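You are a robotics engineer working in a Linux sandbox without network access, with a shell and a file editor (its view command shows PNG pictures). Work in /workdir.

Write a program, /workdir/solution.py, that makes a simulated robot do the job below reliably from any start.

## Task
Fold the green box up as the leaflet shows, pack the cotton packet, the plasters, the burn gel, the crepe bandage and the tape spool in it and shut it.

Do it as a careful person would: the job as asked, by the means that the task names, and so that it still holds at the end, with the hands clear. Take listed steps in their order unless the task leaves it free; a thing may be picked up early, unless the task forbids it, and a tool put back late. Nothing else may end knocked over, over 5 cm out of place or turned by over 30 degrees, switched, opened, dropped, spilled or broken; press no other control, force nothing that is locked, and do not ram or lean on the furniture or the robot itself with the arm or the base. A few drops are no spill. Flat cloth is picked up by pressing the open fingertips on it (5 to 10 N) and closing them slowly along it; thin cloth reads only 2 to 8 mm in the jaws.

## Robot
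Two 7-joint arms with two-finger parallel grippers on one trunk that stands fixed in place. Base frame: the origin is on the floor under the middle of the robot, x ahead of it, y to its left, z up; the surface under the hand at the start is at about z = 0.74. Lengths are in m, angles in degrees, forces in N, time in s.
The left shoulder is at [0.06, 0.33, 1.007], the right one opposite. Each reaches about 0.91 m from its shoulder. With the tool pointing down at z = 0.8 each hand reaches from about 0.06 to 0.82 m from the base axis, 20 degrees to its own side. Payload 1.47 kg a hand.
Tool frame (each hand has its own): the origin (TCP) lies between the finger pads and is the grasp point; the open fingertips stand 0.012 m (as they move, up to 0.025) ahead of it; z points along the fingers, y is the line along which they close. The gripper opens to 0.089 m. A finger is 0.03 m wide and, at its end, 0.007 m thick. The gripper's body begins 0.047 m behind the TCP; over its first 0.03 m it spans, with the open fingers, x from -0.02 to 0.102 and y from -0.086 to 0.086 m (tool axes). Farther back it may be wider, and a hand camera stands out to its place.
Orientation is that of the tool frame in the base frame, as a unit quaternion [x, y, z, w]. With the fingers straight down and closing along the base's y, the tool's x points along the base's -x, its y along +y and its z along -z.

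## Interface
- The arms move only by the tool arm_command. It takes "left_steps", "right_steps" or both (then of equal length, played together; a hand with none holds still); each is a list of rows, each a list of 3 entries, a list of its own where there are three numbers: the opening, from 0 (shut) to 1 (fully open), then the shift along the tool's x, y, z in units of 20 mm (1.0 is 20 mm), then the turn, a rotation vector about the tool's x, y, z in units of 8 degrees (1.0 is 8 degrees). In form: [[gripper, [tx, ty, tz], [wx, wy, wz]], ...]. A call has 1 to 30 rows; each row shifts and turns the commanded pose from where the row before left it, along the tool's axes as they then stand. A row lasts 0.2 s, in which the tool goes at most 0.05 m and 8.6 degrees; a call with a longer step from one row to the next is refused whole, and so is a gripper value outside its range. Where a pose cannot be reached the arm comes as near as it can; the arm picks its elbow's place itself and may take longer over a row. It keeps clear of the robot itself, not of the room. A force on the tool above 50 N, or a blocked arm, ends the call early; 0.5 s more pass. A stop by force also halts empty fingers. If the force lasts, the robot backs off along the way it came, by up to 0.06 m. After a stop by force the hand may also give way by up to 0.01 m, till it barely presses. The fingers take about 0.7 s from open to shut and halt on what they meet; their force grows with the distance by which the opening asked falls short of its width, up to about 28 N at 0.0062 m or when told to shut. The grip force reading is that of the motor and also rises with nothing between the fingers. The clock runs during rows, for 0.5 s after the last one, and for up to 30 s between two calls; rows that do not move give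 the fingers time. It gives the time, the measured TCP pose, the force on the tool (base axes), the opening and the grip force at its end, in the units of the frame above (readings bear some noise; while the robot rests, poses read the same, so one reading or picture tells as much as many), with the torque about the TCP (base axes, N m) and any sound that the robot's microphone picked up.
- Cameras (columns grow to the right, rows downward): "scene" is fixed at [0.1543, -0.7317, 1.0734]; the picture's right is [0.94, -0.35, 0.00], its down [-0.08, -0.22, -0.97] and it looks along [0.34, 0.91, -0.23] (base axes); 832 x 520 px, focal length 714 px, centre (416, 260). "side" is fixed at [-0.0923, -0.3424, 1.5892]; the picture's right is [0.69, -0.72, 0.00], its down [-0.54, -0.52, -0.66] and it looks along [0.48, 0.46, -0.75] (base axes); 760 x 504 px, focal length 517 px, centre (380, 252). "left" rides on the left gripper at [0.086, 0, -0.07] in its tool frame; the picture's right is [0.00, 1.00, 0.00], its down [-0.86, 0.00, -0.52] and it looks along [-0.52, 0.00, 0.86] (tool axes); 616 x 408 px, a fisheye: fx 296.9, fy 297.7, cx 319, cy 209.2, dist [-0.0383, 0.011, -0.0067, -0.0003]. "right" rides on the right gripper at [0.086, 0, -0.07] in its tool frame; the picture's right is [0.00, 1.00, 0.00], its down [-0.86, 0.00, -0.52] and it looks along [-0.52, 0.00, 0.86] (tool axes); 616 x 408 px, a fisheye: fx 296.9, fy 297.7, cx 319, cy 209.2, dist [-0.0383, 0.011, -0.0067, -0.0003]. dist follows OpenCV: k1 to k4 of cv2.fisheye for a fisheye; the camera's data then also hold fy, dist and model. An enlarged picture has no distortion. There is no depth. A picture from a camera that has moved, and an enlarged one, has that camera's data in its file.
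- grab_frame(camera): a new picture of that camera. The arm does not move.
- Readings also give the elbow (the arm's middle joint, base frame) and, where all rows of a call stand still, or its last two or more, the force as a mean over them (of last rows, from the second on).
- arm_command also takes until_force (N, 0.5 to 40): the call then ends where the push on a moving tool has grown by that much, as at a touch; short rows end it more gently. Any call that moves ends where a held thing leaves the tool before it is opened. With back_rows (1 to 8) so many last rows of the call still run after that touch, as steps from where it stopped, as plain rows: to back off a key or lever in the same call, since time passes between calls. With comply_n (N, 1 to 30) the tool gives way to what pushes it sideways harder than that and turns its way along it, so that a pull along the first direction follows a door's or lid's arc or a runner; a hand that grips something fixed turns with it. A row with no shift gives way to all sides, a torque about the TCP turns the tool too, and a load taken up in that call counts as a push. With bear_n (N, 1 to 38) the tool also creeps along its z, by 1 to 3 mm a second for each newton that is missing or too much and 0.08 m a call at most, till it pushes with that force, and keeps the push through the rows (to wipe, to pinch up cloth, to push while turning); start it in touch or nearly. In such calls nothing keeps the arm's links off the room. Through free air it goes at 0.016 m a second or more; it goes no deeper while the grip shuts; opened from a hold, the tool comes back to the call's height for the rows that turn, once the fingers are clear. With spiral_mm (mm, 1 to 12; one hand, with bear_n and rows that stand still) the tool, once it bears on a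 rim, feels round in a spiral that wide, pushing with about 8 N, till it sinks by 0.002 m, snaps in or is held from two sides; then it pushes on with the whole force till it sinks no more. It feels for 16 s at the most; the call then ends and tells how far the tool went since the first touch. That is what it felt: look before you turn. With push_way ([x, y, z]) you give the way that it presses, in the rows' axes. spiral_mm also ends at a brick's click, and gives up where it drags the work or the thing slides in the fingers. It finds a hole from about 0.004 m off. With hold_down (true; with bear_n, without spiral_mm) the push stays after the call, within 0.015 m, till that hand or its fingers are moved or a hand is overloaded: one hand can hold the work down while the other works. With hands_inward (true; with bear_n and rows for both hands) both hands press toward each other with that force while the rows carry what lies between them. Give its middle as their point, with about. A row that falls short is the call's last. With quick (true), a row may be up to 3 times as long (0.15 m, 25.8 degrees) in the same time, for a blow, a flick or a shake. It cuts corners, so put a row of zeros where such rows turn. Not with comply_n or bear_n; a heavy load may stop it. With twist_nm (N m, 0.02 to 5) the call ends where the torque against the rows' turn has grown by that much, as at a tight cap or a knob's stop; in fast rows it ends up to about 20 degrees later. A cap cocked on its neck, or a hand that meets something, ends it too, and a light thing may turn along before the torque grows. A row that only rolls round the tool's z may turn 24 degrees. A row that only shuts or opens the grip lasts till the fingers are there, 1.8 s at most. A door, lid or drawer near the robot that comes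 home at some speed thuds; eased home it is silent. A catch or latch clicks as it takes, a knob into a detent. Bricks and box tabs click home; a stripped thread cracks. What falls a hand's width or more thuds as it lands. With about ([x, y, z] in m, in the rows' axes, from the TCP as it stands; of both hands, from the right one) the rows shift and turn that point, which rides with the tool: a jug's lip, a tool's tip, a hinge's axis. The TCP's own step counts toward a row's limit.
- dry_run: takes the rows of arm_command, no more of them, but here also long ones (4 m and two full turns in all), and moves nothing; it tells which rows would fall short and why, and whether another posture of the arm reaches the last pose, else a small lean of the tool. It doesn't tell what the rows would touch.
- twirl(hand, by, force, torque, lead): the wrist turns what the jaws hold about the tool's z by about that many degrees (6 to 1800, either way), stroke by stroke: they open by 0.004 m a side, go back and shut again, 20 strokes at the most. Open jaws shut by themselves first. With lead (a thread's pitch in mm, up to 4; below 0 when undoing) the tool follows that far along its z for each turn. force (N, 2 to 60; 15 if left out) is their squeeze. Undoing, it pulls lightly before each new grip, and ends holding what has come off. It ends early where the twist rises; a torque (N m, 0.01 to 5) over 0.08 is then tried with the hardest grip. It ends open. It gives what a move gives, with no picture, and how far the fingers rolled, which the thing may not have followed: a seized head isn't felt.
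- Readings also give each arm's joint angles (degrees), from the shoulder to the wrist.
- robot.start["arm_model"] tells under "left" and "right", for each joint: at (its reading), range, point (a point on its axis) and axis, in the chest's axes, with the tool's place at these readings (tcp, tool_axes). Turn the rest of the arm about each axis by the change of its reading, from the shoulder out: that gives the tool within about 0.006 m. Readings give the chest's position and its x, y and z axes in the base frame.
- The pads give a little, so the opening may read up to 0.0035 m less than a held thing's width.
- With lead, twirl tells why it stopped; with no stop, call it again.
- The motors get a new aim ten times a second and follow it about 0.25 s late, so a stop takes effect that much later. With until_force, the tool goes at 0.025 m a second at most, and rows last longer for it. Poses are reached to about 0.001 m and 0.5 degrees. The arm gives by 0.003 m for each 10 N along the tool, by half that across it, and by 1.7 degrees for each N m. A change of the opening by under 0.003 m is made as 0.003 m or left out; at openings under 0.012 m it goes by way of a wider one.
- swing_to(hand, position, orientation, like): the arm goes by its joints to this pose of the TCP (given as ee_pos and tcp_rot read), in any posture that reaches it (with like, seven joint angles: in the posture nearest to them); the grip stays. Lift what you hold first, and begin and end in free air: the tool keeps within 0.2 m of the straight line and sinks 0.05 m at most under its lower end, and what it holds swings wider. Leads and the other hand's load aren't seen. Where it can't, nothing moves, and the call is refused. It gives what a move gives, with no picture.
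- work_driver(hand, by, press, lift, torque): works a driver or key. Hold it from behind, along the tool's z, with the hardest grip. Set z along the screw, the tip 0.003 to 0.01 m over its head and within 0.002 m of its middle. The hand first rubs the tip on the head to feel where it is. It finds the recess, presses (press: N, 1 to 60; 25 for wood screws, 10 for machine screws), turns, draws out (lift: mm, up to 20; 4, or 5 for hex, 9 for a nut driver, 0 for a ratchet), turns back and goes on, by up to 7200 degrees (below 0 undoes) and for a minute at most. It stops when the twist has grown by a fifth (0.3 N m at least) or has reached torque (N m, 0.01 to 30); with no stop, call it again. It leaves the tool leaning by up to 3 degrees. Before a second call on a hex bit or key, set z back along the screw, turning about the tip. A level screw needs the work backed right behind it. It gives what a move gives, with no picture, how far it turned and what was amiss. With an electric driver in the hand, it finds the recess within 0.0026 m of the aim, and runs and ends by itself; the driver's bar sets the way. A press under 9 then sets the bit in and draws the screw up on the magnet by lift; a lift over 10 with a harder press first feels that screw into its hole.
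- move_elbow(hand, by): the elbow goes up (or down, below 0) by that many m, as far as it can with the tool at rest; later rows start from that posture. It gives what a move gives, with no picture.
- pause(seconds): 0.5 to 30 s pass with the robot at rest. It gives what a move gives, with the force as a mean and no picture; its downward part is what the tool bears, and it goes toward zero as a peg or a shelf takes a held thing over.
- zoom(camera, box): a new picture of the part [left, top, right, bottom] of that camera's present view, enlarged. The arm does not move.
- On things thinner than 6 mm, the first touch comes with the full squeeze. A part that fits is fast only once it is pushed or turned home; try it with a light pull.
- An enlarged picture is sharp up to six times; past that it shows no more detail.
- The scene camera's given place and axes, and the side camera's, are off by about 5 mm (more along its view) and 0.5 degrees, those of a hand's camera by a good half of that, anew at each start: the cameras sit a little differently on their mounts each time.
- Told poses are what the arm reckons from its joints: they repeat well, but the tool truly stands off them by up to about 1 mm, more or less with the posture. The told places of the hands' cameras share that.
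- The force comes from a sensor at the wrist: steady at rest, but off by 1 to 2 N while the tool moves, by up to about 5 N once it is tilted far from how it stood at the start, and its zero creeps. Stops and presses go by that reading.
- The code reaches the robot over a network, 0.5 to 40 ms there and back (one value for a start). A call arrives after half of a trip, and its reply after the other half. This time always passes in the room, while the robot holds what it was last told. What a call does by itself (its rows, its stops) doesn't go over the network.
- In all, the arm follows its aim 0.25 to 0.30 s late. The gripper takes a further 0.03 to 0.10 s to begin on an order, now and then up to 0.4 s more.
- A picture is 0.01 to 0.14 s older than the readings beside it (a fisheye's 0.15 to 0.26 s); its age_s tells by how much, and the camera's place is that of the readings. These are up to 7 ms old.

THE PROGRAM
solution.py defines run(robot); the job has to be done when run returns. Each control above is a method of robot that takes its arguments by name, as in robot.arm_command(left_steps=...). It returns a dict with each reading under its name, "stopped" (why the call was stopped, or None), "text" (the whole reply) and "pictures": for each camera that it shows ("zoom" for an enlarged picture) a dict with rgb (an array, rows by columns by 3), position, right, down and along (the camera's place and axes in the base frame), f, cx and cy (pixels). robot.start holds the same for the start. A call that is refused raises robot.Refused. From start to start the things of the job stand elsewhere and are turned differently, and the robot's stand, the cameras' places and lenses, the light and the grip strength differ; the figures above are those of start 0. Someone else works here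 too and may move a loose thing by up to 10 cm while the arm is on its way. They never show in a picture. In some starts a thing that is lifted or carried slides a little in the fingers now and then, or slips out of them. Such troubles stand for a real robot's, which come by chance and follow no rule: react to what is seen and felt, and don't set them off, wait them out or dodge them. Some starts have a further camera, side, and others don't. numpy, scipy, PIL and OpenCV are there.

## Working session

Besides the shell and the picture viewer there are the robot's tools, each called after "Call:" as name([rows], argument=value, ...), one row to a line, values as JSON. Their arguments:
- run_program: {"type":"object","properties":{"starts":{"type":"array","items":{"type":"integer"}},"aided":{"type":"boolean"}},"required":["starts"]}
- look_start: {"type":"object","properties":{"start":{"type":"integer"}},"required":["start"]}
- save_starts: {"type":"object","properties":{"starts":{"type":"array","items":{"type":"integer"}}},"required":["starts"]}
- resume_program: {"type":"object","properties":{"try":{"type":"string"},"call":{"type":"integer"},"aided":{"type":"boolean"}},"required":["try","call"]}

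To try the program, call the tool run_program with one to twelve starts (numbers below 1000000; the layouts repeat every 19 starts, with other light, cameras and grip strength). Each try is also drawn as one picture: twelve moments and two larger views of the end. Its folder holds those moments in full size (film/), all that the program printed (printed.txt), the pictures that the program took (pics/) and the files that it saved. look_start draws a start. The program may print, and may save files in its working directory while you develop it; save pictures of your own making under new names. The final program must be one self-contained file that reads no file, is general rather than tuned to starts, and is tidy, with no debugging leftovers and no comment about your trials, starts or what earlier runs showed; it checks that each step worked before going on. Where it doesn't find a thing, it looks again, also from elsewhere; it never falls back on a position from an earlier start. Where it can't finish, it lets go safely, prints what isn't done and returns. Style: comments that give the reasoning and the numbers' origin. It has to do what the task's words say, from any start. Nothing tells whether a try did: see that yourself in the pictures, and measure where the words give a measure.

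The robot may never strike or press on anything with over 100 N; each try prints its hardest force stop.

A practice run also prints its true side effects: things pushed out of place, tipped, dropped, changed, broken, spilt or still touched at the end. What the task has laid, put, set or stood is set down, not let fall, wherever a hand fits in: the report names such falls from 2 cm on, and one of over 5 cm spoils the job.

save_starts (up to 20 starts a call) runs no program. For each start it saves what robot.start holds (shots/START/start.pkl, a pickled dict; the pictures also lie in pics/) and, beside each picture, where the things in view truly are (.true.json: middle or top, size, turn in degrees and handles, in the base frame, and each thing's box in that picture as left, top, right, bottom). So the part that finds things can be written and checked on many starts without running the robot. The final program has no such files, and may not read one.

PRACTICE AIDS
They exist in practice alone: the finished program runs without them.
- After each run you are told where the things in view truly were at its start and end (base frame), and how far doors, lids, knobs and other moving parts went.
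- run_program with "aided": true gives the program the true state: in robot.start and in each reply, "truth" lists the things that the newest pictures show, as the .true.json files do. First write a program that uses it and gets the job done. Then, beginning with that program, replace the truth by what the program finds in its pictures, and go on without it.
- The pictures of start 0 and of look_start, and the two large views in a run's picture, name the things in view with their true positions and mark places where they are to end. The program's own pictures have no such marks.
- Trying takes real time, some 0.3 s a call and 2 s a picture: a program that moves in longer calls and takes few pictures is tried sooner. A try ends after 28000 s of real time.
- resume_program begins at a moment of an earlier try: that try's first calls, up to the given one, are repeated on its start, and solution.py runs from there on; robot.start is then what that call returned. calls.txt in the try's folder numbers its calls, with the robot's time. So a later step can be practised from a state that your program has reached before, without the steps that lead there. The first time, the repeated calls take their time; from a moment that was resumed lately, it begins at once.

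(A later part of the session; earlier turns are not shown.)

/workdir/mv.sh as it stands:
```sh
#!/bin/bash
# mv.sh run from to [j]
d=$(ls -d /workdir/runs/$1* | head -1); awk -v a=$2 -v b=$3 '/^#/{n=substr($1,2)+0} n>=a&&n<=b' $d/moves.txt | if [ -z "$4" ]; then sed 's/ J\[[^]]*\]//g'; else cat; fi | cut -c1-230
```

Call:
run_program(starts=[2,3,4], aided=true)

```text
start 2: the program ran to its end; ended at 255 s after 196 calls; force stops 0; side effects: none; picture: runs/074_start2/film.png
truly, at the start (base frame, m): green box middle [0.379, 0.145, 0.741], turned -91.0 degrees; cotton packet middle [0.493, -0.08, 0.761], turned -84.0 degrees; green box inside top [0.381, 0.145, 0.743], turned -91.0 degrees; plasters middle [0.408, -0.167, 0.759], turned -98.0 degrees; burn gel middle [0.302, -0.114, 0.76], turned -88.0 degrees; crepe bandage middle [0.49, -0.176, 0.761], turned -92.0 degrees; tape spool middle [0.397, -0.068, 0.758], turned -92.0 degrees; green box back wall middle [0.482, 0.143, 0.741], turned to -0.0 degrees (shut 90.0, open 0.0); goods board middle [0.4, -0.118, 0.744], turned -92.0 degrees; green box right back ear middle [0.479, 0.02, 0.741], turned to 0.0 degrees (shut 90.0, open 0.0); green box left back ear middle [0.484, 0.266, 0.741], turned to 0.0 degrees (shut 90.0, open 0.0); green box right side middle [0.377, 0.022, 0.741], turned to 0.0 degrees (shut 90.0, open 0.0); green box lid middle [0.58, 0.141, 0.741], turned to 0.0 degrees (shut 90.0, open 0.0); green box left side middle [0.381, 0.268, 0.741], turned to 0.0 degrees (shut 90.0, open 0.0); green box front wall middle [0.276, 0.147, 0.741], turned to -0.0 degrees (shut 90.0, open 0.0); green box right lid wing middle [0.582, 0.029, 0.741], turned to 0.0 degrees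 (shut 90.0, open 0.0)
truly, at the end (base frame, m): green box middle [0.45, 0.176, 0.742], turned -98.0 degrees; cotton packet middle [0.493, -0.08, 0.761], turned -84.0 degrees; green box inside top [0.452, 0.175, 0.743], turned -98.0 degrees; plasters middle [0.408, -0.167, 0.759], turned -98.0 degrees; burn gel middle [0.302, -0.114, 0.76], turned -88.0 degrees; crepe bandage middle [0.49, -0.176, 0.761], turned -92.0 degrees; tape spool middle [0.397, -0.068, 0.758], turned -92.0 degrees; green box inner wall middle [0.3, 0.196, 0.779], turned to 1.0 degrees (shut 90.0, open 0.0); green box wall top middle [0.322, 0.193, 0.759], turned to 23.0 degrees (shut 90.0, open 0.0); green box front wall middle [0.349, 0.189, 0.749], turned to 17.2 degrees (shut 90.0, open 0.0); green box right side middle [0.438, 0.081, 0.768], turned to 91.7 degrees (shut 90.0, open 0.0); green box right back ear middle [0.533, 0.052, 0.768], turned to -31.7 degrees (shut 90.0, open 0.0); green box left front ear middle [0.386, 0.251, 0.767], turned to 88.3 degrees (shut 90.0, open 0.0); green box right front ear middle [0.368, 0.119, 0.767], turned to 88.9 degrees (shut 90.0, open 0.0); green box back wall middle [0.553, 0.162, 0.742], turned to 0.0 degrees (shut 90.0, open 0.0); green box left side middle [0.463, 0.27, 0.768], turned to 91.8 degrees (shut 90.0, open 0.0)
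truly, parts that move: green box back wall turns from 90 (shut) to 0 (open) degrees: -0 at the start, -0.2 to 0.1 on the way, 0 at the end; green box right back ear turns from 90 (shut) to 0 (open) degrees: 0 at the start, -59.5 to 0 on the way, -31.7 at the end; green box left back ear turns from 90 (shut) to 0 (open) degrees: 0 at the start, -68.1 to 0 on the way, -37.5 at the end; green box right side turns from 90 (shut) to 0 (open) degrees: 0 at the start, 0 to 155.1 on the way, 91.7 at the end; green box lid turns from 90 (shut) to 0 (open) degrees: 0 at the start, 0 to 0 on the way, -0 at the end; green box left side turns from 90 (shut) to 0 (open) degrees: 0 at the start, 0 to 157.7 on the way, 91.8 at the end; green box front wall turns from 90 (shut) to 0 (open) degrees: -0 at the start, -0 to 90.6 on the way, 17.2 at the end; green box right lid wing turns from 90 (shut) to 0 (open) degrees: 0 at the start, 0 to 0 on the way, 0 at the end
Not right yet: creasing the front wall.
Trouble with creasing the front wall: the card's edge slips off the pad
Stopped: creasing the front wall failed.

start 3: the program ran to its end; ended at 680 s after 479 calls; force stops 0; side effects: none; picture: runs/074_start3/film.png
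truly, at the start (base frame, m): green box middle [0.381, 0.203, 0.741], turned -112.0 degrees; cotton packet middle [0.506, -0.071, 0.761], turned -82.0 degrees; green box inside top [0.383, 0.202, 0.743], turned -112.0 degrees; plasters middle [0.424, -0.162, 0.759], turned -96.0 degrees; burn gel middle [0.316, -0.115, 0.76], turned -86.0 degrees; crepe bandage middle [0.506, -0.167, 0.761], turned -90.0 degrees; tape spool middle [0.409, -0.064, 0.758], turned -90.0 degrees; goods board middle [0.414, -0.114, 0.744], turned -90.0 degrees; green box back wall middle [0.477, 0.165, 0.741], turned to -0.0 degrees (shut 90.0, open 0.0); green box left side middle [0.427, 0.317, 0.741], turned to 0.0 degrees (shut 90.0, open 0.0); green box front wall middle [0.285, 0.241, 0.741], turned to -0.0 degrees (shut 90.0, open 0.0); green box left back ear middle [0.522, 0.279, 0.741], turned to 0.0 degrees (shut 90.0, open 0.0); green box right side middle [0.336, 0.088, 0.741], turned to 0.0 degrees (shut 90.0, open 0.0); green box wall top middle [0.258, 0.252, 0.741], turned to -0.0 degrees (shut 90.0, open 0.0); green box left front ear middle [0.331, 0.355, 0.741], turned to -0.0 degrees (shut 90.0, open 0.0); green box right lid wing middle [0.53, 0.023, 0.741], turned to 0.0 degrees (shut 90.0, open 0.0)
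truly, at the end (base frame, m): green box middle [0.392, 0.154, 0.741], turned -91.0 degrees; cotton packet middle [0.37, 0.201, 0.755], turned 179.0 degrees; green box inside top [0.394, 0.154, 0.743], turned -91.0 degrees; plasters middle [0.367, 0.102, 0.753], turned 179.0 degrees; burn gel middle [0.377, 0.151, 0.754], turned -180.0 degrees; crepe bandage middle [0.438, 0.198, 0.755], turned -150.0 degrees; tape spool middle [0.432, 0.101, 0.752], turned -150.0 degrees; goods board middle [0.414, -0.114, 0.744], turned -90.0 degrees; green box left lid wing middle [0.397, 0.246, 0.774], turned to 89.2 degrees (shut 90.0, open 0.0); green box right lid wing middle [0.395, 0.062, 0.774], turned to 91.6 degrees (shut 90.0, open 0.0); green box left side middle [0.393, 0.25, 0.768], turned to 90.5 degrees (shut 90.0, open 0.0); green box left back ear middle [0.466, 0.22, 0.768], turned to 89.5 degrees (shut 90.0, open 0.0); green box right side middle [0.391, 0.057, 0.768], turned to 89.6 degrees (shut 90.0, open 0.0); green box right back ear middle [0.465, 0.086, 0.768], turned to 89.5 degrees (shut 90.0, open 0.0); green box lid middle [0.399, 0.154, 0.794], turned to 92.4 degrees (shut 90.0, open 0.0); green box back wall middle [0.47, 0.153, 0.768], turned to 87.6 degrees (shut 90.0, open 0.0)
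truly, parts that move: green box back wall turns from 90 (shut) to 0 (open) degrees: -0 at the start, -0.1 to 87.6 on the way, 87.6 at the end; green box left side turns from 90 (shut) to 0 (open) degrees: 0 at the start, 0 to 154.8 on the way, 90.5 at the end; green box front wall turns from 90 (shut) to 0 (open) degrees: -0 at the start, -0 to 90.6 on the way, 89.5 at the end; green box left back ear turns from 90 (shut) to 0 (open) degrees: 0 at the start, -58.4 to 164.8 on the way, 89.5 at the end; green box right side turns from 90 (shut) to 0 (open) degrees: 0 at the start, 0 to 152.9 on the way, 89.6 at the end; green box wall top turns from 90 (shut) to 0 (open) degrees: -0 at the start, -0 to 97.4 on the way, 90.7 at the end; green box left front ear turns from 90 (shut) to 0 (open) degrees: -0 at the start, -58.5 to 162.4 on the way, 89.6 at the end; green box right lid wing turns from 90 (shut) to 0 (open) degrees: 0 at the start, 0 to 155.8 on the way, 91.6 at the end
held cotton packet [ 2.7000e-01  3.7238e+02  2.0117e+02 -1.7836e+02] [370.2 200.7]
placed cotton packet [   0.64  -18.83   49.02 -180.51]
held plasters [ 2.3000e-01  3.6910e+02  9.9930e+01 -1.7823e+02] [367.3 102.1]
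placed plasters [   0.74  -20.2   -52.15 -179.43]
held burn gel [ 2.4000e-01  3.8280e+02  1.4698e+02 -1.7847e+02] [380.8 149.8]
placed burn gel [   0.84   -7.16   -4.86 -179.51]
held crepe bandage [ 4.4000e-01  4.5512e+02  1.9578e+02 -1.9000e+02] [438.  200.4]
placed crepe bandage [   0.91   46.97   44.89 -189.51]
held tape spool [ 1.3000e-01  4.3412e+02  1.0031e+02 -1.9000e+02] [431.6 101.9]
placed tape spool [   0.74   41.87  -54.04 -189.51]
The box is folded, packed and shut.

start 4: the program ran to its end; ended at 692 s after 489 calls; force stops 0; side effects: none; picture: runs/074_start4/film.png
truly, at the start (base frame, m): green box middle [0.405, 0.203, 0.741], turned -107.0 degrees; cotton packet middle [0.503, -0.071, 0.761], turned -77.0 degrees; green box inside top [0.407, 0.202, 0.743], turned -107.0 degrees; plasters middle [0.429, -0.168, 0.759], turned -91.0 degrees; burn gel middle [0.317, -0.13, 0.76], turned -81.0 degrees; crepe bandage middle [0.512, -0.166, 0.761], turned -85.0 degrees; tape spool middle [0.406, -0.072, 0.758], turned -85.0 degrees; green box back wall middle [0.504, 0.172, 0.741], turned to -0.0 degrees (shut 90.0, open 0.0); green box right side middle [0.369, 0.085, 0.741], turned to 0.0 degrees (shut 90.0, open 0.0); green box right back ear middle [0.467, 0.055, 0.741], turned to 0.0 degrees (shut 90.0, open 0.0); goods board middle [0.415, -0.121, 0.744], turned -85.0 degrees; green box front wall middle [0.306, 0.233, 0.741], turned to -0.0 degrees (shut 90.0, open 0.0); green box lid middle [0.597, 0.144, 0.741], turned to 0.0 degrees (shut 90.0, open 0.0); green box right front ear middle [0.271, 0.115, 0.741], turned to -0.0 degrees (shut 90.0, open 0.0); green box left side middle [0.441, 0.32, 0.741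], turned to 0.0 degrees (shut 90.0, open 0.0); green box right lid wing middle [0.567, 0.035, 0.741], turned to 0.0 degrees (shut 90.0, open 0.0)
truly, at the end (base frame, m): green box middle [0.391, 0.155, 0.741], turned -90.0 degrees; cotton packet middle [0.371, 0.201, 0.755], turned 180.0 degrees; green box inside top [0.393, 0.155, 0.743], turned -90.0 degrees; plasters middle [0.368, 0.104, 0.753], turned 179.0 degrees; burn gel middle [0.378, 0.151, 0.754], turned 179.0 degrees; crepe bandage middle [0.437, 0.2, 0.755], turned -145.0 degrees; tape spool middle [0.432, 0.103, 0.752], turned -145.0 degrees; green box left lid wing middle [0.397, 0.247, 0.771], turned to 90.7 degrees (shut 90.0, open 0.0); green box left side middle [0.392, 0.251, 0.768], turned to 91.3 degrees (shut 90.0, open 0.0); goods board middle [0.415, -0.121, 0.744], turned -85.0 degrees; green box right lid wing middle [0.395, 0.063, 0.771], turned to 89.4 degrees (shut 90.0, open 0.0); green box left back ear middle [0.465, 0.221, 0.767], turned to 89.5 degrees (shut 90.0, open 0.0); green box right side middle [0.39, 0.059, 0.768], turned to 90.2 degrees (shut 90.0, open 0.0); green box right back ear middle [0.464, 0.088, 0.768], turned to 89.5 degrees (shut 90.0, open 0.0); green box lid middle [0.398, 0.155, 0.791], turned to 94.9 degrees (shut 90.0, open 0.0); green box back wall middle [0.469, 0.155, 0.768], turned to 87.8 degrees (shut 90.0, open 0.0)
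truly, parts that move: green box back wall turns from 90 (shut) to 0 (open) degrees: -0 at the start, -0.1 to 87.8 on the way, 87.8 at the end; green box right side turns from 90 (shut) to 0 (open) degrees: 0 at the start, 0 to 154 on the way, 90.2 at the end; green box right back ear turns from 90 (shut) to 0 (open) degrees: 0 at the start, -55.9 to 167.2 on the way, 89.5 at the end; green box front wall turns from 90 (shut) to 0 (open) degrees: -0 at the start, -0 to 90.6 on the way, 89.5 at the end; green box lid turns from 90 (shut) to 0 (open) degrees: 0 at the start, -0.4 to 94.9 on the way, 94.9 at the end; green box right front ear turns from 90 (shut) to 0 (open) degrees: -0 at the start, -55.9 to 163.2 on the way, 89.6 at the end; green box left side turns from 90 (shut) to 0 (open) degrees: 0 at the start, 0 to 157.7 on the way, 91.3 at the end; green box right lid wing turns from 90 (shut) to 0 (open) degrees: 0 at the start, 0 to 152.5 on the way, 89.4 at the end
Not right yet: raising the front wall.
held cotton packet [   0.41  370.09  202.31 -179.79] [370.4 200. ]
placed cotton packet [   0.71  -19.06   48.56 -180.26]
held plasters [ 3.1000e-01  3.6740e+02  1.0247e+02 -1.7912e+02] [366.9 103.3]
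placed plasters [   0.94  -20.97  -50.74 -179.88]
held burn gel [ 3.0000e-01  3.8223e+02  1.4802e+02 -1.7929e+02] [379.4 149.3]
placed burn gel [   1.01   -7.57   -4.45 -179.59]
held crepe bandage [   0.55  449.15  198.06 -190.  ] [435.  199.5]
placed crepe bandage [   0.89   46.88   45.33 -189.59]
held tape spool [ 2.1000e-01  4.2988e+02  1.0283e+02 -1.9000e+02] [432.  103.3]
placed tape spool [   0.87   43.17  -51.7  -189.59]
The box is folded, packed and shut.
```

```bash
cd /workdir && cat runs/074_start3/log.txt | grep -v '^>> held\|^>> placed'; grep -h 'JOINT\|heard\|^end' runs/074_start4/log.txt; head -8 runs/074_start2/log.txt; tail -9 runs/074_start2/log.txt
```

```text
  blank 13 [381,203,-22] q0.99 err [-0.2,-0.2,0]
  mounts [-0.3,-2.8,-2.6,-0.2,-0.1,0.4,2.8,-1.3,2.9,-0.4,-0.2,0.4]
1 bringing the blank into reach #13 t16
JOINT 14 right [62,14,-2,119,1,47,165]
  look 17 [381,203,-22] q0.93 err [-0.6,0.2,0.3]
  look 32 [400,206,-16] q0.87 err [-0.4,0,-0.6]
2 raising the left side #32 t35
  look 36 [399,205,-16] q0.90 err [-1.2,-0.6,-0.7]
  look 56 [399,205,-16] q0.91 err [-2.1,-0.4,-0.4] LS=91(91) LFE=-32(-30) LBE=-31(-30)
3 raising the right side #56 t73
  look 60 [402,205,-16] q0.96 err [1.2,-0.6,-0.2]
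  look 79 [404,208,-16] q0.92 err [0.5,-0.5,-0.3] RS=93(90) RFE=-29(-26) RBE=-27(-26)
4 bringing the front into reach #79 t112
  look 83 [404,208,-16] q0.88 err [-0.1,-1.1,-0.1]
  look 91 [434,175,-7] q0.86 err [0.3,-0.9,0]
5 folding in the right front ear #91 t125
  look 95 [435,176,-7] q0.95 err [1.3,0.1,0.2]
  look 107 [436,176,-7] q0.92 err [0.8,0,0.3] RS=83(84) RFE=89(89)
6 folding in the left front ear #107 t146
  look 111 [433,175,-7] q0.95 err [-2,-1.4,0] RFE=93(89)
  look 124 [433,176,-7] q0.89 err [-2.5,-0.9,-0.1] LS=85(84) LFE=90(88) RFE=95(89)
7 squaring the sides #124 t167
  look 128 [437,176,-7] q0.85 err [1.1,-0.5,0.2]
  look 135 [437,177,-7] q0.77 err [1.4,-0.4,0.1] LS=96(92) RS=94(91) RFE=91(89)
8 creasing the front wall #135 t180
  look 139 [436,177,-7] q0.74 err [0.2,0.1,0.5] LS=92(92) LBE=-25 RBE=-33(-26)
  look 165 [439,178,-7] q0.89 err [-1.3,0,-0.2] FW=29(30) WT=54(50) LBE=-30
9 raising the front wall #165 t219
  look 169 [441,178,-7] q0.80 err [0.9,-0.5,-0.4] WT=43(50) RBE=-31(-26)
JOINT 170 left [33,-26,-3,181,-20,16,132]
  look 181 [443,180,-7] q0.86 err [-0.2,0.5,-0.4] FW=39(38) WT=49(50)
10 locking the inner wall #181 t241
  look 185 [443,180,-7] q0.82 err [-0.2,0.8,-0.3] RBE=-35(-26)
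   heard 197 click,click
  look 206 [445,181,-7] q0.98 err [-0.2,0.2,-0.2] FW=89(90) WT=92(91) IW=87(88) RBE=-30(-26)
11 bringing the back into reach #206 t274
  look 210 [445,180,-7] q0.81 err [-0.3,-0.8,-0.4]
  look 218 [264,199,-3] q0.85 err [-0.7,3.8,-1.3] LS=97(90) LBE=-24 RS=89(91) RBE=-32(-26)
12 folding in the left back ear #218 t289
  look 222 [265,195,-3] q0.91 err [-0.2,-0.5,-0.5] LS=92(90) LBE=-30(-30) RBE=-27(-26)
  look 235 [267,197,-2] q0.96 err [0.3,-0.1,-0.4] LBE=88(89)
13 folding in the right back ear #235 t309
  look 239 [266,199,-2] q0.90 err [-0.4,1.7,-0.4]
  look 252 [267,199,-2] q0.77 err [-0.6,1.5,-0.3] RBE=88(90)
14 folding the back wall #252 t330
  look 256 [267,199,-2] q0.88 err [-0.6,1.9,-0.3] LS=96
  look 269 [270,198,-2] q0.82 err [-0.4,1.5,-0.3] BW=41 LS=95(90)
15 raising the left wing #269 t362
  look 273 [269,197,-2] q0.82 err [-1.8,0.3,-0.5]
  look 293 [267,195,-2] q0.96 err [-2,0.8,-0.1] LW=94(90)
16 raising the right wing #293 t402
  look 297 [268,196,-2] q0.90 err [-1.3,1.7,-0.2] LS=91(90)
  look 317 [268,196,-2] q0.93 err [-1.5,1.5,-0.1] LBE=94(88) RW=97(93)
17 creasing the flap #317 t441
  look 321 [268,196,-2] q0.94 err [-1.8,1.3,-0.2] LBE=87
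  look 341 [266,195,-2] q0.84 err [-2.5,0.8,-0.8] FLAP=54(56) RBE=93(88)
18 setting the tray down #341 t471
  look 345 [269,195,-2] q0.74 err [0.7,0.1,-1.4] FLAP=58 LS=95(90) RBE=89(88)
  look 354 [390,154,-0] q0.76 err [-0.7,-0.6,-0.5] LS=91(90) RW=100(93)
19 packing the cotton packet #355 t494
20 packing the plasters #374 t521
21 packing the burn gel #393 t548
22 packing the crepe bandage #412 t577
23 packing the tape spool #431 t603
24 shutting the lid #450 t628
  look 458 [392,153,-1] q0.81 err [0.2,-0.2,-0.2] BW=37 RW=94(93)
  look 462 [390,150,-1] q0.81 err [-1.3,-2.9,0.2] LBE=92 LW=90(90) RS=95(90) RW=98(93)
  look 478 [394,151,-1] q0.81 err [1.4,-2.1,-0.3] BW=88 LID=92(92) FLAP=88(87) RW=100(92)
>> The box is folded,packed and shut.
end 479 real 905
JOINT 170 left [20,-26,24,181,17,16,109]
   heard 216 click,click
end 489 real 917
  blank 13 [379,145,-1] q0.99 err [-0.1,-0.6,-0.3]
  mounts [1.2,1.1,2.5,0,0.3,0.1,4.9,1.4,-0.2,-0.2,-0.3,-0.1]
1 bringing the blank into reach #13 t15
  look 17 [379,145,-1] q0.96 err [-0.3,-0.8,-0.1]
  look 28 [399,197,-12] q0.96 err [-0.4,-0.3,0.1]
2 raising the left side #28 t33
  look 32 [398,197,-12] q0.97 err [-0.8,-0.6,0]
  look 52 [400,197,-12] q0.99 err [-0.1,-0.3,-0.1] LS=94(94) LFE=-39(-38) LBE=-38(-38)
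  look 130 [439,175,-7] q0.83 err [1.3,0,0.2] LS=95(92) RS=94(92) RBE=-36(-32)
8 creasing the front wall #130 t178
  look 134 [438,176,-7] q0.84 err [0.5,0.8,-0]
  look 167 [442,177,-8] q0.92 err [1,0.8,-0.1] FW=51(50) WT=23(24)
>> Not right yet: creasing the front wall.
  look 171 [442,177,-8] q0.87 err [1.2,0.3,0.1]
>> Trouble with creasing the front wall: the card's edge slips off the pad
>> Stopped: creasing the front wall failed.
end 196 real 362
```

View /workdir/runs/074_start4/film.png

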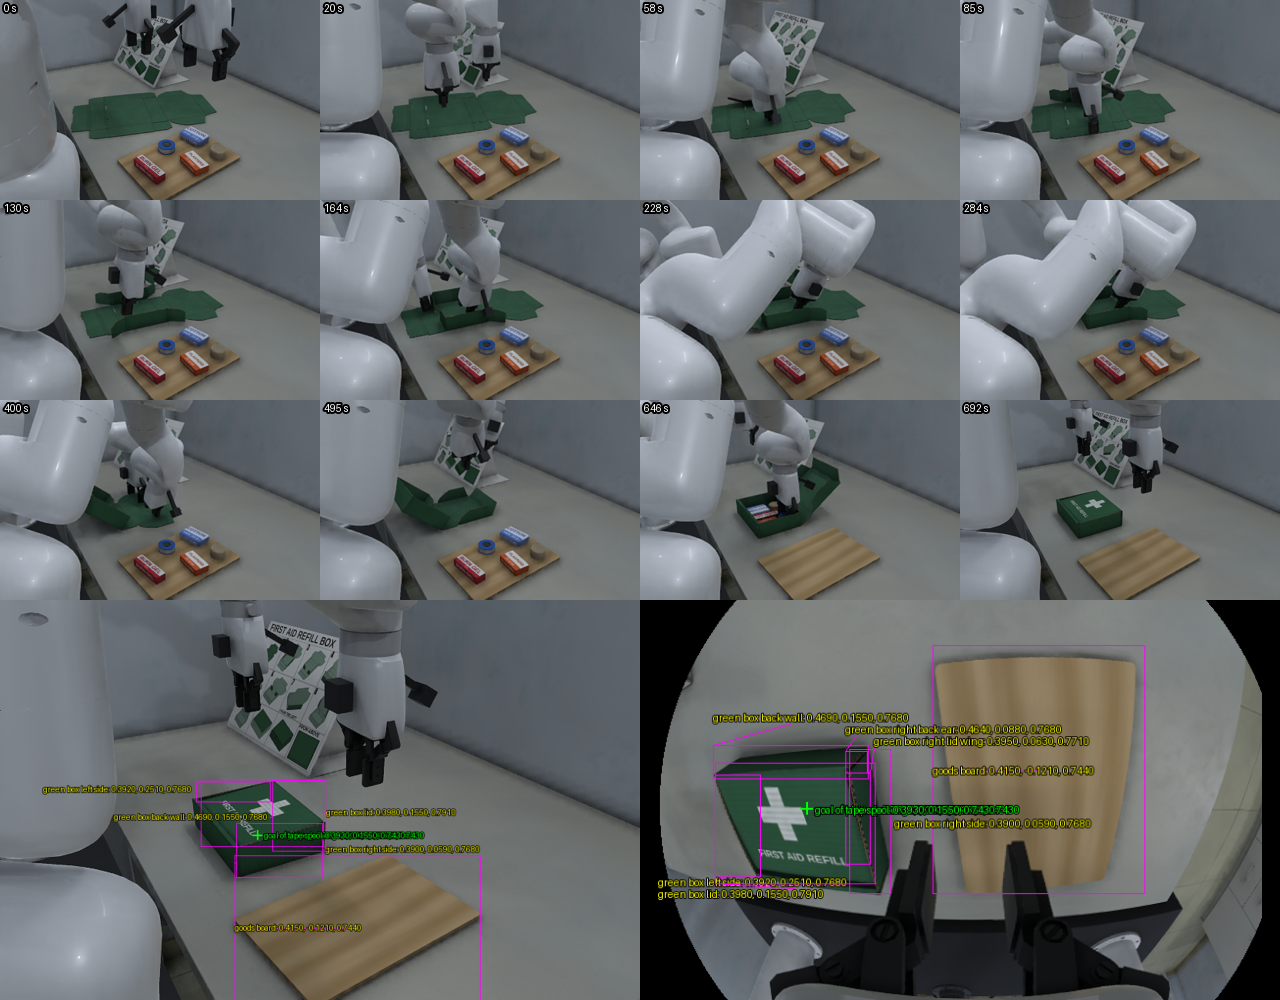

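```bash
cd /workdir && ./mv.sh 074_start2 138 164; echo; ./mv.sh 074_start3 143 203; echo;  ./mv.sh 074_start4 152 197 | grep -v '^#[0-9]* [0-9.]* R'
```

```text
#138 185.6 R [56,-23.9,5.3] F [-2.5,-2.7,24.9] g0.0/22.2 
#139 186.3 R [55.9,-23.9,5.4] F [-0.1,-0.2,25.4] g0.0/22.7 
#140 188.1 L [-141.7,0.3,4.1] F [-5.6,0.8,0.2] g88.7/0.5 other [0.8,0.4,24.7] 
#141 188.8 L [-141.4,1.2,4.2] F [-9.3,1.6,0.3] g89.1/0.4 other [0.8,0.2,25] box [439,176,0,-7] 
#142 189.8 L [-139.2,1.9,16.9] F [-8.4,1,0.9] g89.1/0.2 other [1.2,0.3,24.8] FW=4 WT=4 IW=4 
#143 190.7 L [-135.5,1.1,30.3] F [-8.4,2.1,1.2] g89.1/0.2 other [1.7,0.8,24.4] FW=6 WT=9 IW=9 
#144 191.7 L [-129.1,1.3,43.3] F [-9.4,0.8,2.7] g89.1/0.2 other [1.7,0.8,24.4] FW=9 WT=14 IW=13 
#145 192.6 L [-117.6,0,57.1] F [-0.3,-0.3,-0.3] g88.7/0.1 other [1.7,0.4,24.6] FW=0 WT=3 IW=-2 
#146 194.2 L [-151.8,-0.5,10.6] F [0,-0.2,0.1] g88.7/0.1 other [1.7,0.5,24.5] 
#147 195.9 L [-140.6,-0.3,4.6] F [-4.7,0.1,0.1] g88.7/0.4 other [2.2,1.2,24] 
#148 196.7 L [-139.8,1,3.9] F [-9.6,-0.2,0.6] g89.1/0.1 other [2.5,1.2,24.1] 
#149 197.6 L [-138,1.1,16.8] F [-7.3,0.7,0.4] g88.7/0.2 other [3,1.6,23.6] WT=9 IW=4 box [441,177,0,-8] 
#150 198.6 L [-134,1,30.3] F [-8.3,0.6,1.5] g89.1/0.4 other [2.9,1.4,23.9] FW=4 WT=14 IW=9 
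#151 199.5 L [-127.8,0.9,42.7] F [-8.3,0.8,2.3] g89.1/0.4 other [3.1,1.5,23.7] FW=8 WT=18 IW=12 
#152 200.4 L [-119.8,0.9,54.5] F [-6.6,1.4,2.1] g89.1/0.4 other [3,1.5,23.8] FW=12 WT=23 
#153 202.8 L [-151.5,-0.1,11.4] F [0.2,-0.2,0.1] g88.7/0.0 other [2.7,1.2,23.8] FW=0 WT=6 IW=0 
#154 204.5 L [-139.2,-0.1,5.1] F [-2.7,0.6,-0.1] g88.7/0.9 other [2.8,1.2,23.8] 
#155 205.3 L [-138.8,0.1,4.9] F [-7.4,-0.9,0.3] g88.7/0.7 other [2.9,1.1,23.9] 
#156 206.2 L [-137.3,0.1,13.9] F [-6.7,-0.7,0.9] g89.1/0.6 other [3,1.4,23.9] WT=11 IW=3 
#157 207.2 L [-134.1,0.1,25.7] F [-5.6,-0.3,0.9] g88.7/0.4 other [3.3,1.4,23.4] FW=6 WT=14 
#158 208.1 L [-129.8,0.1,35.2] F [-6.3,-0.4,1.6] g89.1/0.2 other [3.2,1.4,23.7] WT=18 IW=9 
#159 209.1 L [-124.1,0,45.7] F [-4.9,-0.1,1] g88.7/0.0 other [3.2,1.2,23.6] FW=12 WT=20 
#160 213.0 L [-17.9,-0.7,78.6] F [-7,-0.5,3.6] g71.1/4.4 other [3.2,1.3,23.7] FW=91 WT=45 LFE=92 RFE=92 
#162 220.1 L [-133.8,-0.3,87.8] F [0.3,-0.2,0.2] g88.4/0.0 other [2.9,0.9,24.3] FW=50 WT=24 IW=2 LFE=88 RFE=89 
#163 222.2 R [58.1,-24.8,30.4] F [0.3,-0.1,-0.2] g0.0/22.0 
#164 223.6 L [-133.3,-0.5,123.8] F [0.2,0,-0.1] g88.4/0.1 R [58.1,-24.6,123.2] F [0.6,0.2,-0.1] g0.0/21.6 
  look 167 [442,177,-8] q0.92 err [1,0.8,-0.1] FW=51(50) WT=23(24)
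>> Not right yet: creasing the front wall.

#143 188.0 R [56.1,-23.7,5.4] F [-1.6,-2.7,25.1] g0.0/22.2 
#144 188.7 R [56.2,-23.8,5.5] F [0.3,1.4,24.9] g0.0/21.7 
#145 190.5 L [-140.8,0.2,3.8] F [-5.3,-1.1,0.1] g88.9/0.4 other [0.3,1.5,24.6] 
#146 191.2 L [-140.4,0.7,3.8] F [-7.9,0.8,0] g88.9/0.8 other [1,2.1,24.3] 
#147 192.1 L [-138.5,1.2,16.6] F [-8.5,-0.1,0.6] g89.3/0.7 other [1.4,2.2,23.9] FW=4 WT=4 IW=4 
#148 193.1 L [-135,1.2,30] F [-8.3,1.6,1] g89.3/0.4 other [1.6,1.9,24] FW=7 WT=9 IW=8 
#149 194.0 L [-128.6,1.4,43.2] F [-8.5,-0.1,2.3] g89.3/0.7 other [1.6,2.3,23.8] FW=10 WT=13 IW=12 
#150 194.9 L [-120.3,1.2,54.3] F [-6.9,1.4,2.3] g89.3/0.6 other [1.6,1.9,24.2] WT=22 
#151 197.2 L [-152.2,-0.7,10.3] F [0.1,-0.1,0.1] g88.9/0.1 other [1.4,1.6,24.2] FW=0 WT=5 IW=-0 
#152 199.0 L [-139.3,-0.1,4.7] F [-2.6,0.1,-0.3] g88.9/0.4 other [1.7,1.6,24.2] 
#153 199.7 L [-138.9,-0.1,4.5] F [-7.4,-0.3,0.2] g88.9/0.6 other [1.8,1.7,24] 
#154 200.6 L [-137.9,0.1,13.7] F [-6.7,-0.4,0.4] g89.3/0.3 other [1.9,1.8,23.8] WT=9 IW=3 
#155 201.6 L [-134.8,0.3,25.3] F [-5.3,0.3,0.6] g88.9/0.3 other [2.1,1.9,24] FW=5 WT=13 IW=6 
#156 202.5 L [-130.5,0.3,35.3] F [-6.4,-0.4,1.1] g89.3/0.4 other [1.7,1.7,24.1] WT=17 IW=9 
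#157 203.4 L [-124.8,0.3,46] F [-6.9,-0.7,2.1] g89.3/0.1 other [1.9,1.6,24] FW=11 WT=20 box [440,178,0,-7] 
#158 207.4 L [-16.1,-0.1,78] F [-2,-0.9,1.7] g71.0/1.1 other [2,1.3,24.1] FW=58 WT=89 
#160 214.4 L [-134.2,-0.7,87.8] F [0.1,0.3,-0.2] g88.5/0.0 other [1.7,0.9,24.4] FW=30 WT=50 IW=2 
#161 216.5 R [58.2,-25.3,30.1] F [0.1,-0.1,-0.1] g0.0/21.8 
#162 218.1 L [-134.2,-0.1,123] F [0,0.1,-0.1] g88.5/0.0 R [57.9,-24.2,123.1] F [0.2,-0.1,-0.2] g0.0/22.6 
  look 165 [439,178,-7] q0.89 err [-1.3,0,-0.2] FW=29(30) WT=54(50) LBE=-30
9 raising the front wall #165 t219
#166 221.1 L [-170.5,-0.5,119.7] F [-0.1,0.3,-0.2] g20.3/0.0 R [55.1,-25.5,119.8] F [0.4,-0.1,0] g0.0/22.3 
  look 169 [441,178,-7] q0.80 err [0.9,-0.5,-0.4] WT=43(50) RBE=-31(-26)
JOINT 170 left [33,-26,-3,181,-20,16,132]
#170 225.0 L [-171.2,0.7,15.9] F [0.3,-0.2,0.4] g20.3/0.1 R [55.2,-24.6,20.7] F [0.5,0.4,0] g0.0/22.5 
#171 226.2 R [56.2,-23.8,5.6] F [-2.6,-3.1,12.4] g0.0/22.3 box [442,179,0,-7] 
#172 226.9 R [56.3,-23.7,5.3] F [-1.7,-3.5,20] g0.0/21.9 
#173 227.6 R [56.4,-23.7,5.3] F [-1.4,-2.1,24.8] g0.0/21.4 
#174 230.5 L [-97.1,0.7,39.8] F [-3.2,-0.1,2.4] g21.5/0.0 other [-1.2,-1.8,24.6] FW=71 WT=54 
#176 236.6 L [-160.9,0.4,30.5] F [0,-0.2,0.1] g20.3/0.0 other [-0.9,-0.9,24.4] FW=38 WT=50 
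#177 238.8 R [56.8,-22.9,30.2] F [0,0,-0.1] g0.0/22.9 
#178 240.4 L [-160.8,0.5,134.1] F [0.1,-0.2,0.3] g20.3/0.1 R [56.9,-23.7,134.6] F [0.1,0.1,-0.2] g0.0/22.6 
  look 181 [443,180,-7] q0.86 err [-0.2,0.5,-0.4] FW=39(38) WT=49(50)
10 locking the inner wall #181 t241
#182 243.1 L [-176.8,0.1,128.1] F [-0.2,0.1,0] g69.8/0.1 R [55.3,-24.9,128] F [0,0,0] g0.0/22.5 
  look 185 [443,180,-7] q0.82 err [-0.2,0.8,-0.3] RBE=-35(-26)
#186 246.3 L [-176.4,0,76.2] F [0,0.1,-0.1] g69.8/0.1 R [54.5,-24.8,19.3] F [0.1,0.3,0.2] g0.0/22.0 
#187 247.5 R [55.8,-22.9,5.7] F [-2.4,-2.6,13.1] g0.0/22.3 box [444,180,0,-7] 
#188 248.2 R [55.8,-22.8,5.6] F [-1.8,-2.7,20.8] g0.0/22.0 
#189 248.9 R [55.9,-22.8,5.5] F [-1.5,-2,24.4] g0.0/22.0 
#190 249.8 R [55.8,-22.8,5.6] F [-0.9,-0.4,26.1] g0.0/22.0 
#191 253.5 L [-78.3,-0.4,50.7] F [-1.3,0.3,1.1] g69.8/0.5 other [-0.9,-0.4,25.8] FW=75 WT=88 IW=6 
#192 256.8 L [-63.8,-0.7,20] F [2,0.1,2.5] g35.1/1.2 other [-0.9,-0.5,25.7] FW=89 WT=97 IW=51 
#193 258.1 L [-69.3,-0.6,21.1] F [-7.3,1.1,5.3] g16.8/27.5 other [-0.6,-0.4,25.6] WT=72 IW=99 LFE=92 RFE=92 
#194 259.0 L [-71,-0.4,20.9] F [-2.7,1.2,3.6] g9.7/28.3 other [0,-0.3,25.4] WT=69 IW=111 
#195 260.1 L [-71,-0.4,21.1] F [4.6,2.4,0.9] g9.4/27.8 other [-0.2,-0.2,25.6] 
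#196 261.8 L [-74.6,-0.5,21.2] F [5.8,-1,-3] g16.0/2.8 other [-0.8,-0.6,26.1] WT=76 IW=104 
#197 262.8 L [-74.3,-0.7,16.6] F [3.3,0,2.3] g15.6/1.4 other [-0.7,-0.6,25.9] WT=80 IW=100 
   heard 197 click,click
#198 264.0 L [-70.4,-0.1,18.8] F [-0.2,0,-0.2] g25.7/0.1 other [-0.5,-0.5,25.8] 
#199 266.1 L [-70,0.3,62.4] F [-0.1,0,0] g0.0/22.4 other [-0.7,-0.5,25.9] 
#200 267.3 L [-68.8,0.4,54.9] F [-11.3,3.7,24.7] g0.0/22.0 other [-0.1,0.1,24.9] WT=91 IW=88 
#201 269.4 L [-68.9,0.4,80.3] F [-0.1,0,-0.2] g0.0/22.2 other [-0.5,-0.3,25.6] 
#202 271.6 R [57.3,-23.7,29.6] F [0.1,0,-0.2] g0.0/21.9 
#203 272.9 L [-68.5,0.1,90.9] F [-0.1,0.2,-0.3] g0.0/22.4 R [56.9,-22.4,90.2] F [0.1,0.3,0.1] g0.0/22.3 
  look 206 [445,181,-7] q0.98 err [-0.2,0.2,-0.2] FW=89(90) WT=92(91) IW=87(88) RBE=-30(-26)
11 bringing the back into reach #206 t274

#152 201.2 L [-140,-0.2,4.5] F [-3.6,0.3,0.3] g88.8/0.1 other [1.4,0.5,25.1] 
#153 201.9 L [-139.7,0.4,4.7] F [-6,-0.2,0.2] g88.8/0.0 other [1.5,0.7,24.9] 
#154 202.9 L [-138.7,0.8,13.3] F [-8.1,1.1,0.8] g89.2/0.2 other [1.9,0.8,24.8] WT=8 IW=3 
#155 203.8 L [-135.9,0.5,25.9] F [-5.8,0.1,0.8] g88.8/0.3 other [2.1,0.9,24.7] FW=6 WT=10 IW=5 
#156 204.8 L [-131.5,0.7,35.3] F [-7.3,0.7,1.6] g89.2/0.1 other [2.3,0.9,24.5] WT=15 IW=10 
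#157 205.7 L [-125.8,0.7,47.1] F [-6.4,-1,1.6] g89.2/0.2 other [2.2,1,24.5] FW=12 WT=18 
#158 209.7 L [-16.2,-1.2,78.9] F [-1.8,-0.1,2.3] g70.4/0.9 other [2.4,0.9,24.5] FW=59 WT=87 
#160 216.9 L [-133.6,-0.3,88.3] F [-0.3,0.7,0.4] g88.8/0.1 other [2.1,0.2,24.9] FW=31 WT=49 IW=2 
#162 220.4 L [-133.5,0.2,123.7] F [-0.1,0.1,0.2] g88.8/0.0 R [58.8,-24.3,123.2] F [0.1,-0.3,-0.4] g0.0/22.3 
  look 165 [441,176,-8] q0.87 err [0.8,0.7,0] FW=35(31) WT=44(49)
9 raising the front wall #165 t222
#166 223.7 L [-171,-0.1,124] F [0.1,0.7,0.1] g19.6/0.1 R [55.6,-24.8,124.1] F [0,-0.4,-0.3] g0.0/22.5 
  look 169 [441,176,-8] q0.92 err [0.9,0.2,0.2] FW=31(31) WT=41(49)
JOINT 170 left [20,-26,24,181,17,16,109]
#170 227.2 L [-170,0,16.8] F [-0.3,-0.2,0.5] g19.6/0.1 R [55.9,-25.3,20.5] F [0,0.2,0] g0.0/22.3 FW=28 box [442,176,1,-8] 
#175 233.6 L [-95.9,-0.2,40.5] F [-3.6,0,3.3] g21.2/0.1 other [-0.2,0.3,25] FW=69 WT=58 
#177 239.7 L [-160.9,0.1,30.9] F [0,-0.4,0.3] g19.6/0.1 other [-0.2,0.1,25.1] FW=37 WT=49 box [444,177,0,-8] 
#179 243.3 L [-160,0.5,134.7] F [-0.5,-0.3,-0.1] g19.6/0.1 R [57.3,-23.8,135.1] F [0.3,0.1,-0.1] g0.0/22.9 
  look 182 [444,177,-8] q0.94 err [0.4,0.2,0] FW=37(37) WT=45(49)
>> Not right yet: raising the front wall.
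#183 245.9 L [-169.7,0.2,125.7] F [-0.4,-0.4,0.3] g19.6/0.0 R [55.1,-25.4,126.2] F [0.4,0.3,0.1] g0.0/22.6 
  look 186 [445,177,-8] q0.86 err [0.6,0.8,-0]
#187 249.1 L [-170,-0.3,15.8] F [-0.5,-0.3,0.7] g19.6/0.1 R [55.2,-24,20.1] F [0.2,-0.1,-0.1] g0.0/22.4 FW=34 WT=52 
#192 255.5 L [-95.8,-0.2,39.2] F [-2.6,1,-1.1] g19.6/0.1 other [-0.7,-0.4,24.9] FW=88 WT=50 
#194 261.5 L [-159.7,-0.7,30.5] F [-0.1,0,-0.1] g19.6/0.2 other [-0.5,-0.4,24.7] FW=48 
#196 265.1 L [-159.5,0,134] F [0.1,0,-0.4] g19.6/0.0 R [57.6,-22.1,134] F [-0.2,0.3,0.3] g0.0/22.5 
  look 199 [447,178,-8] q0.89 err [0.4,-0.5,0.4] FW=48(48) WT=50(50)
10 locking the inner wall #199 t266
```

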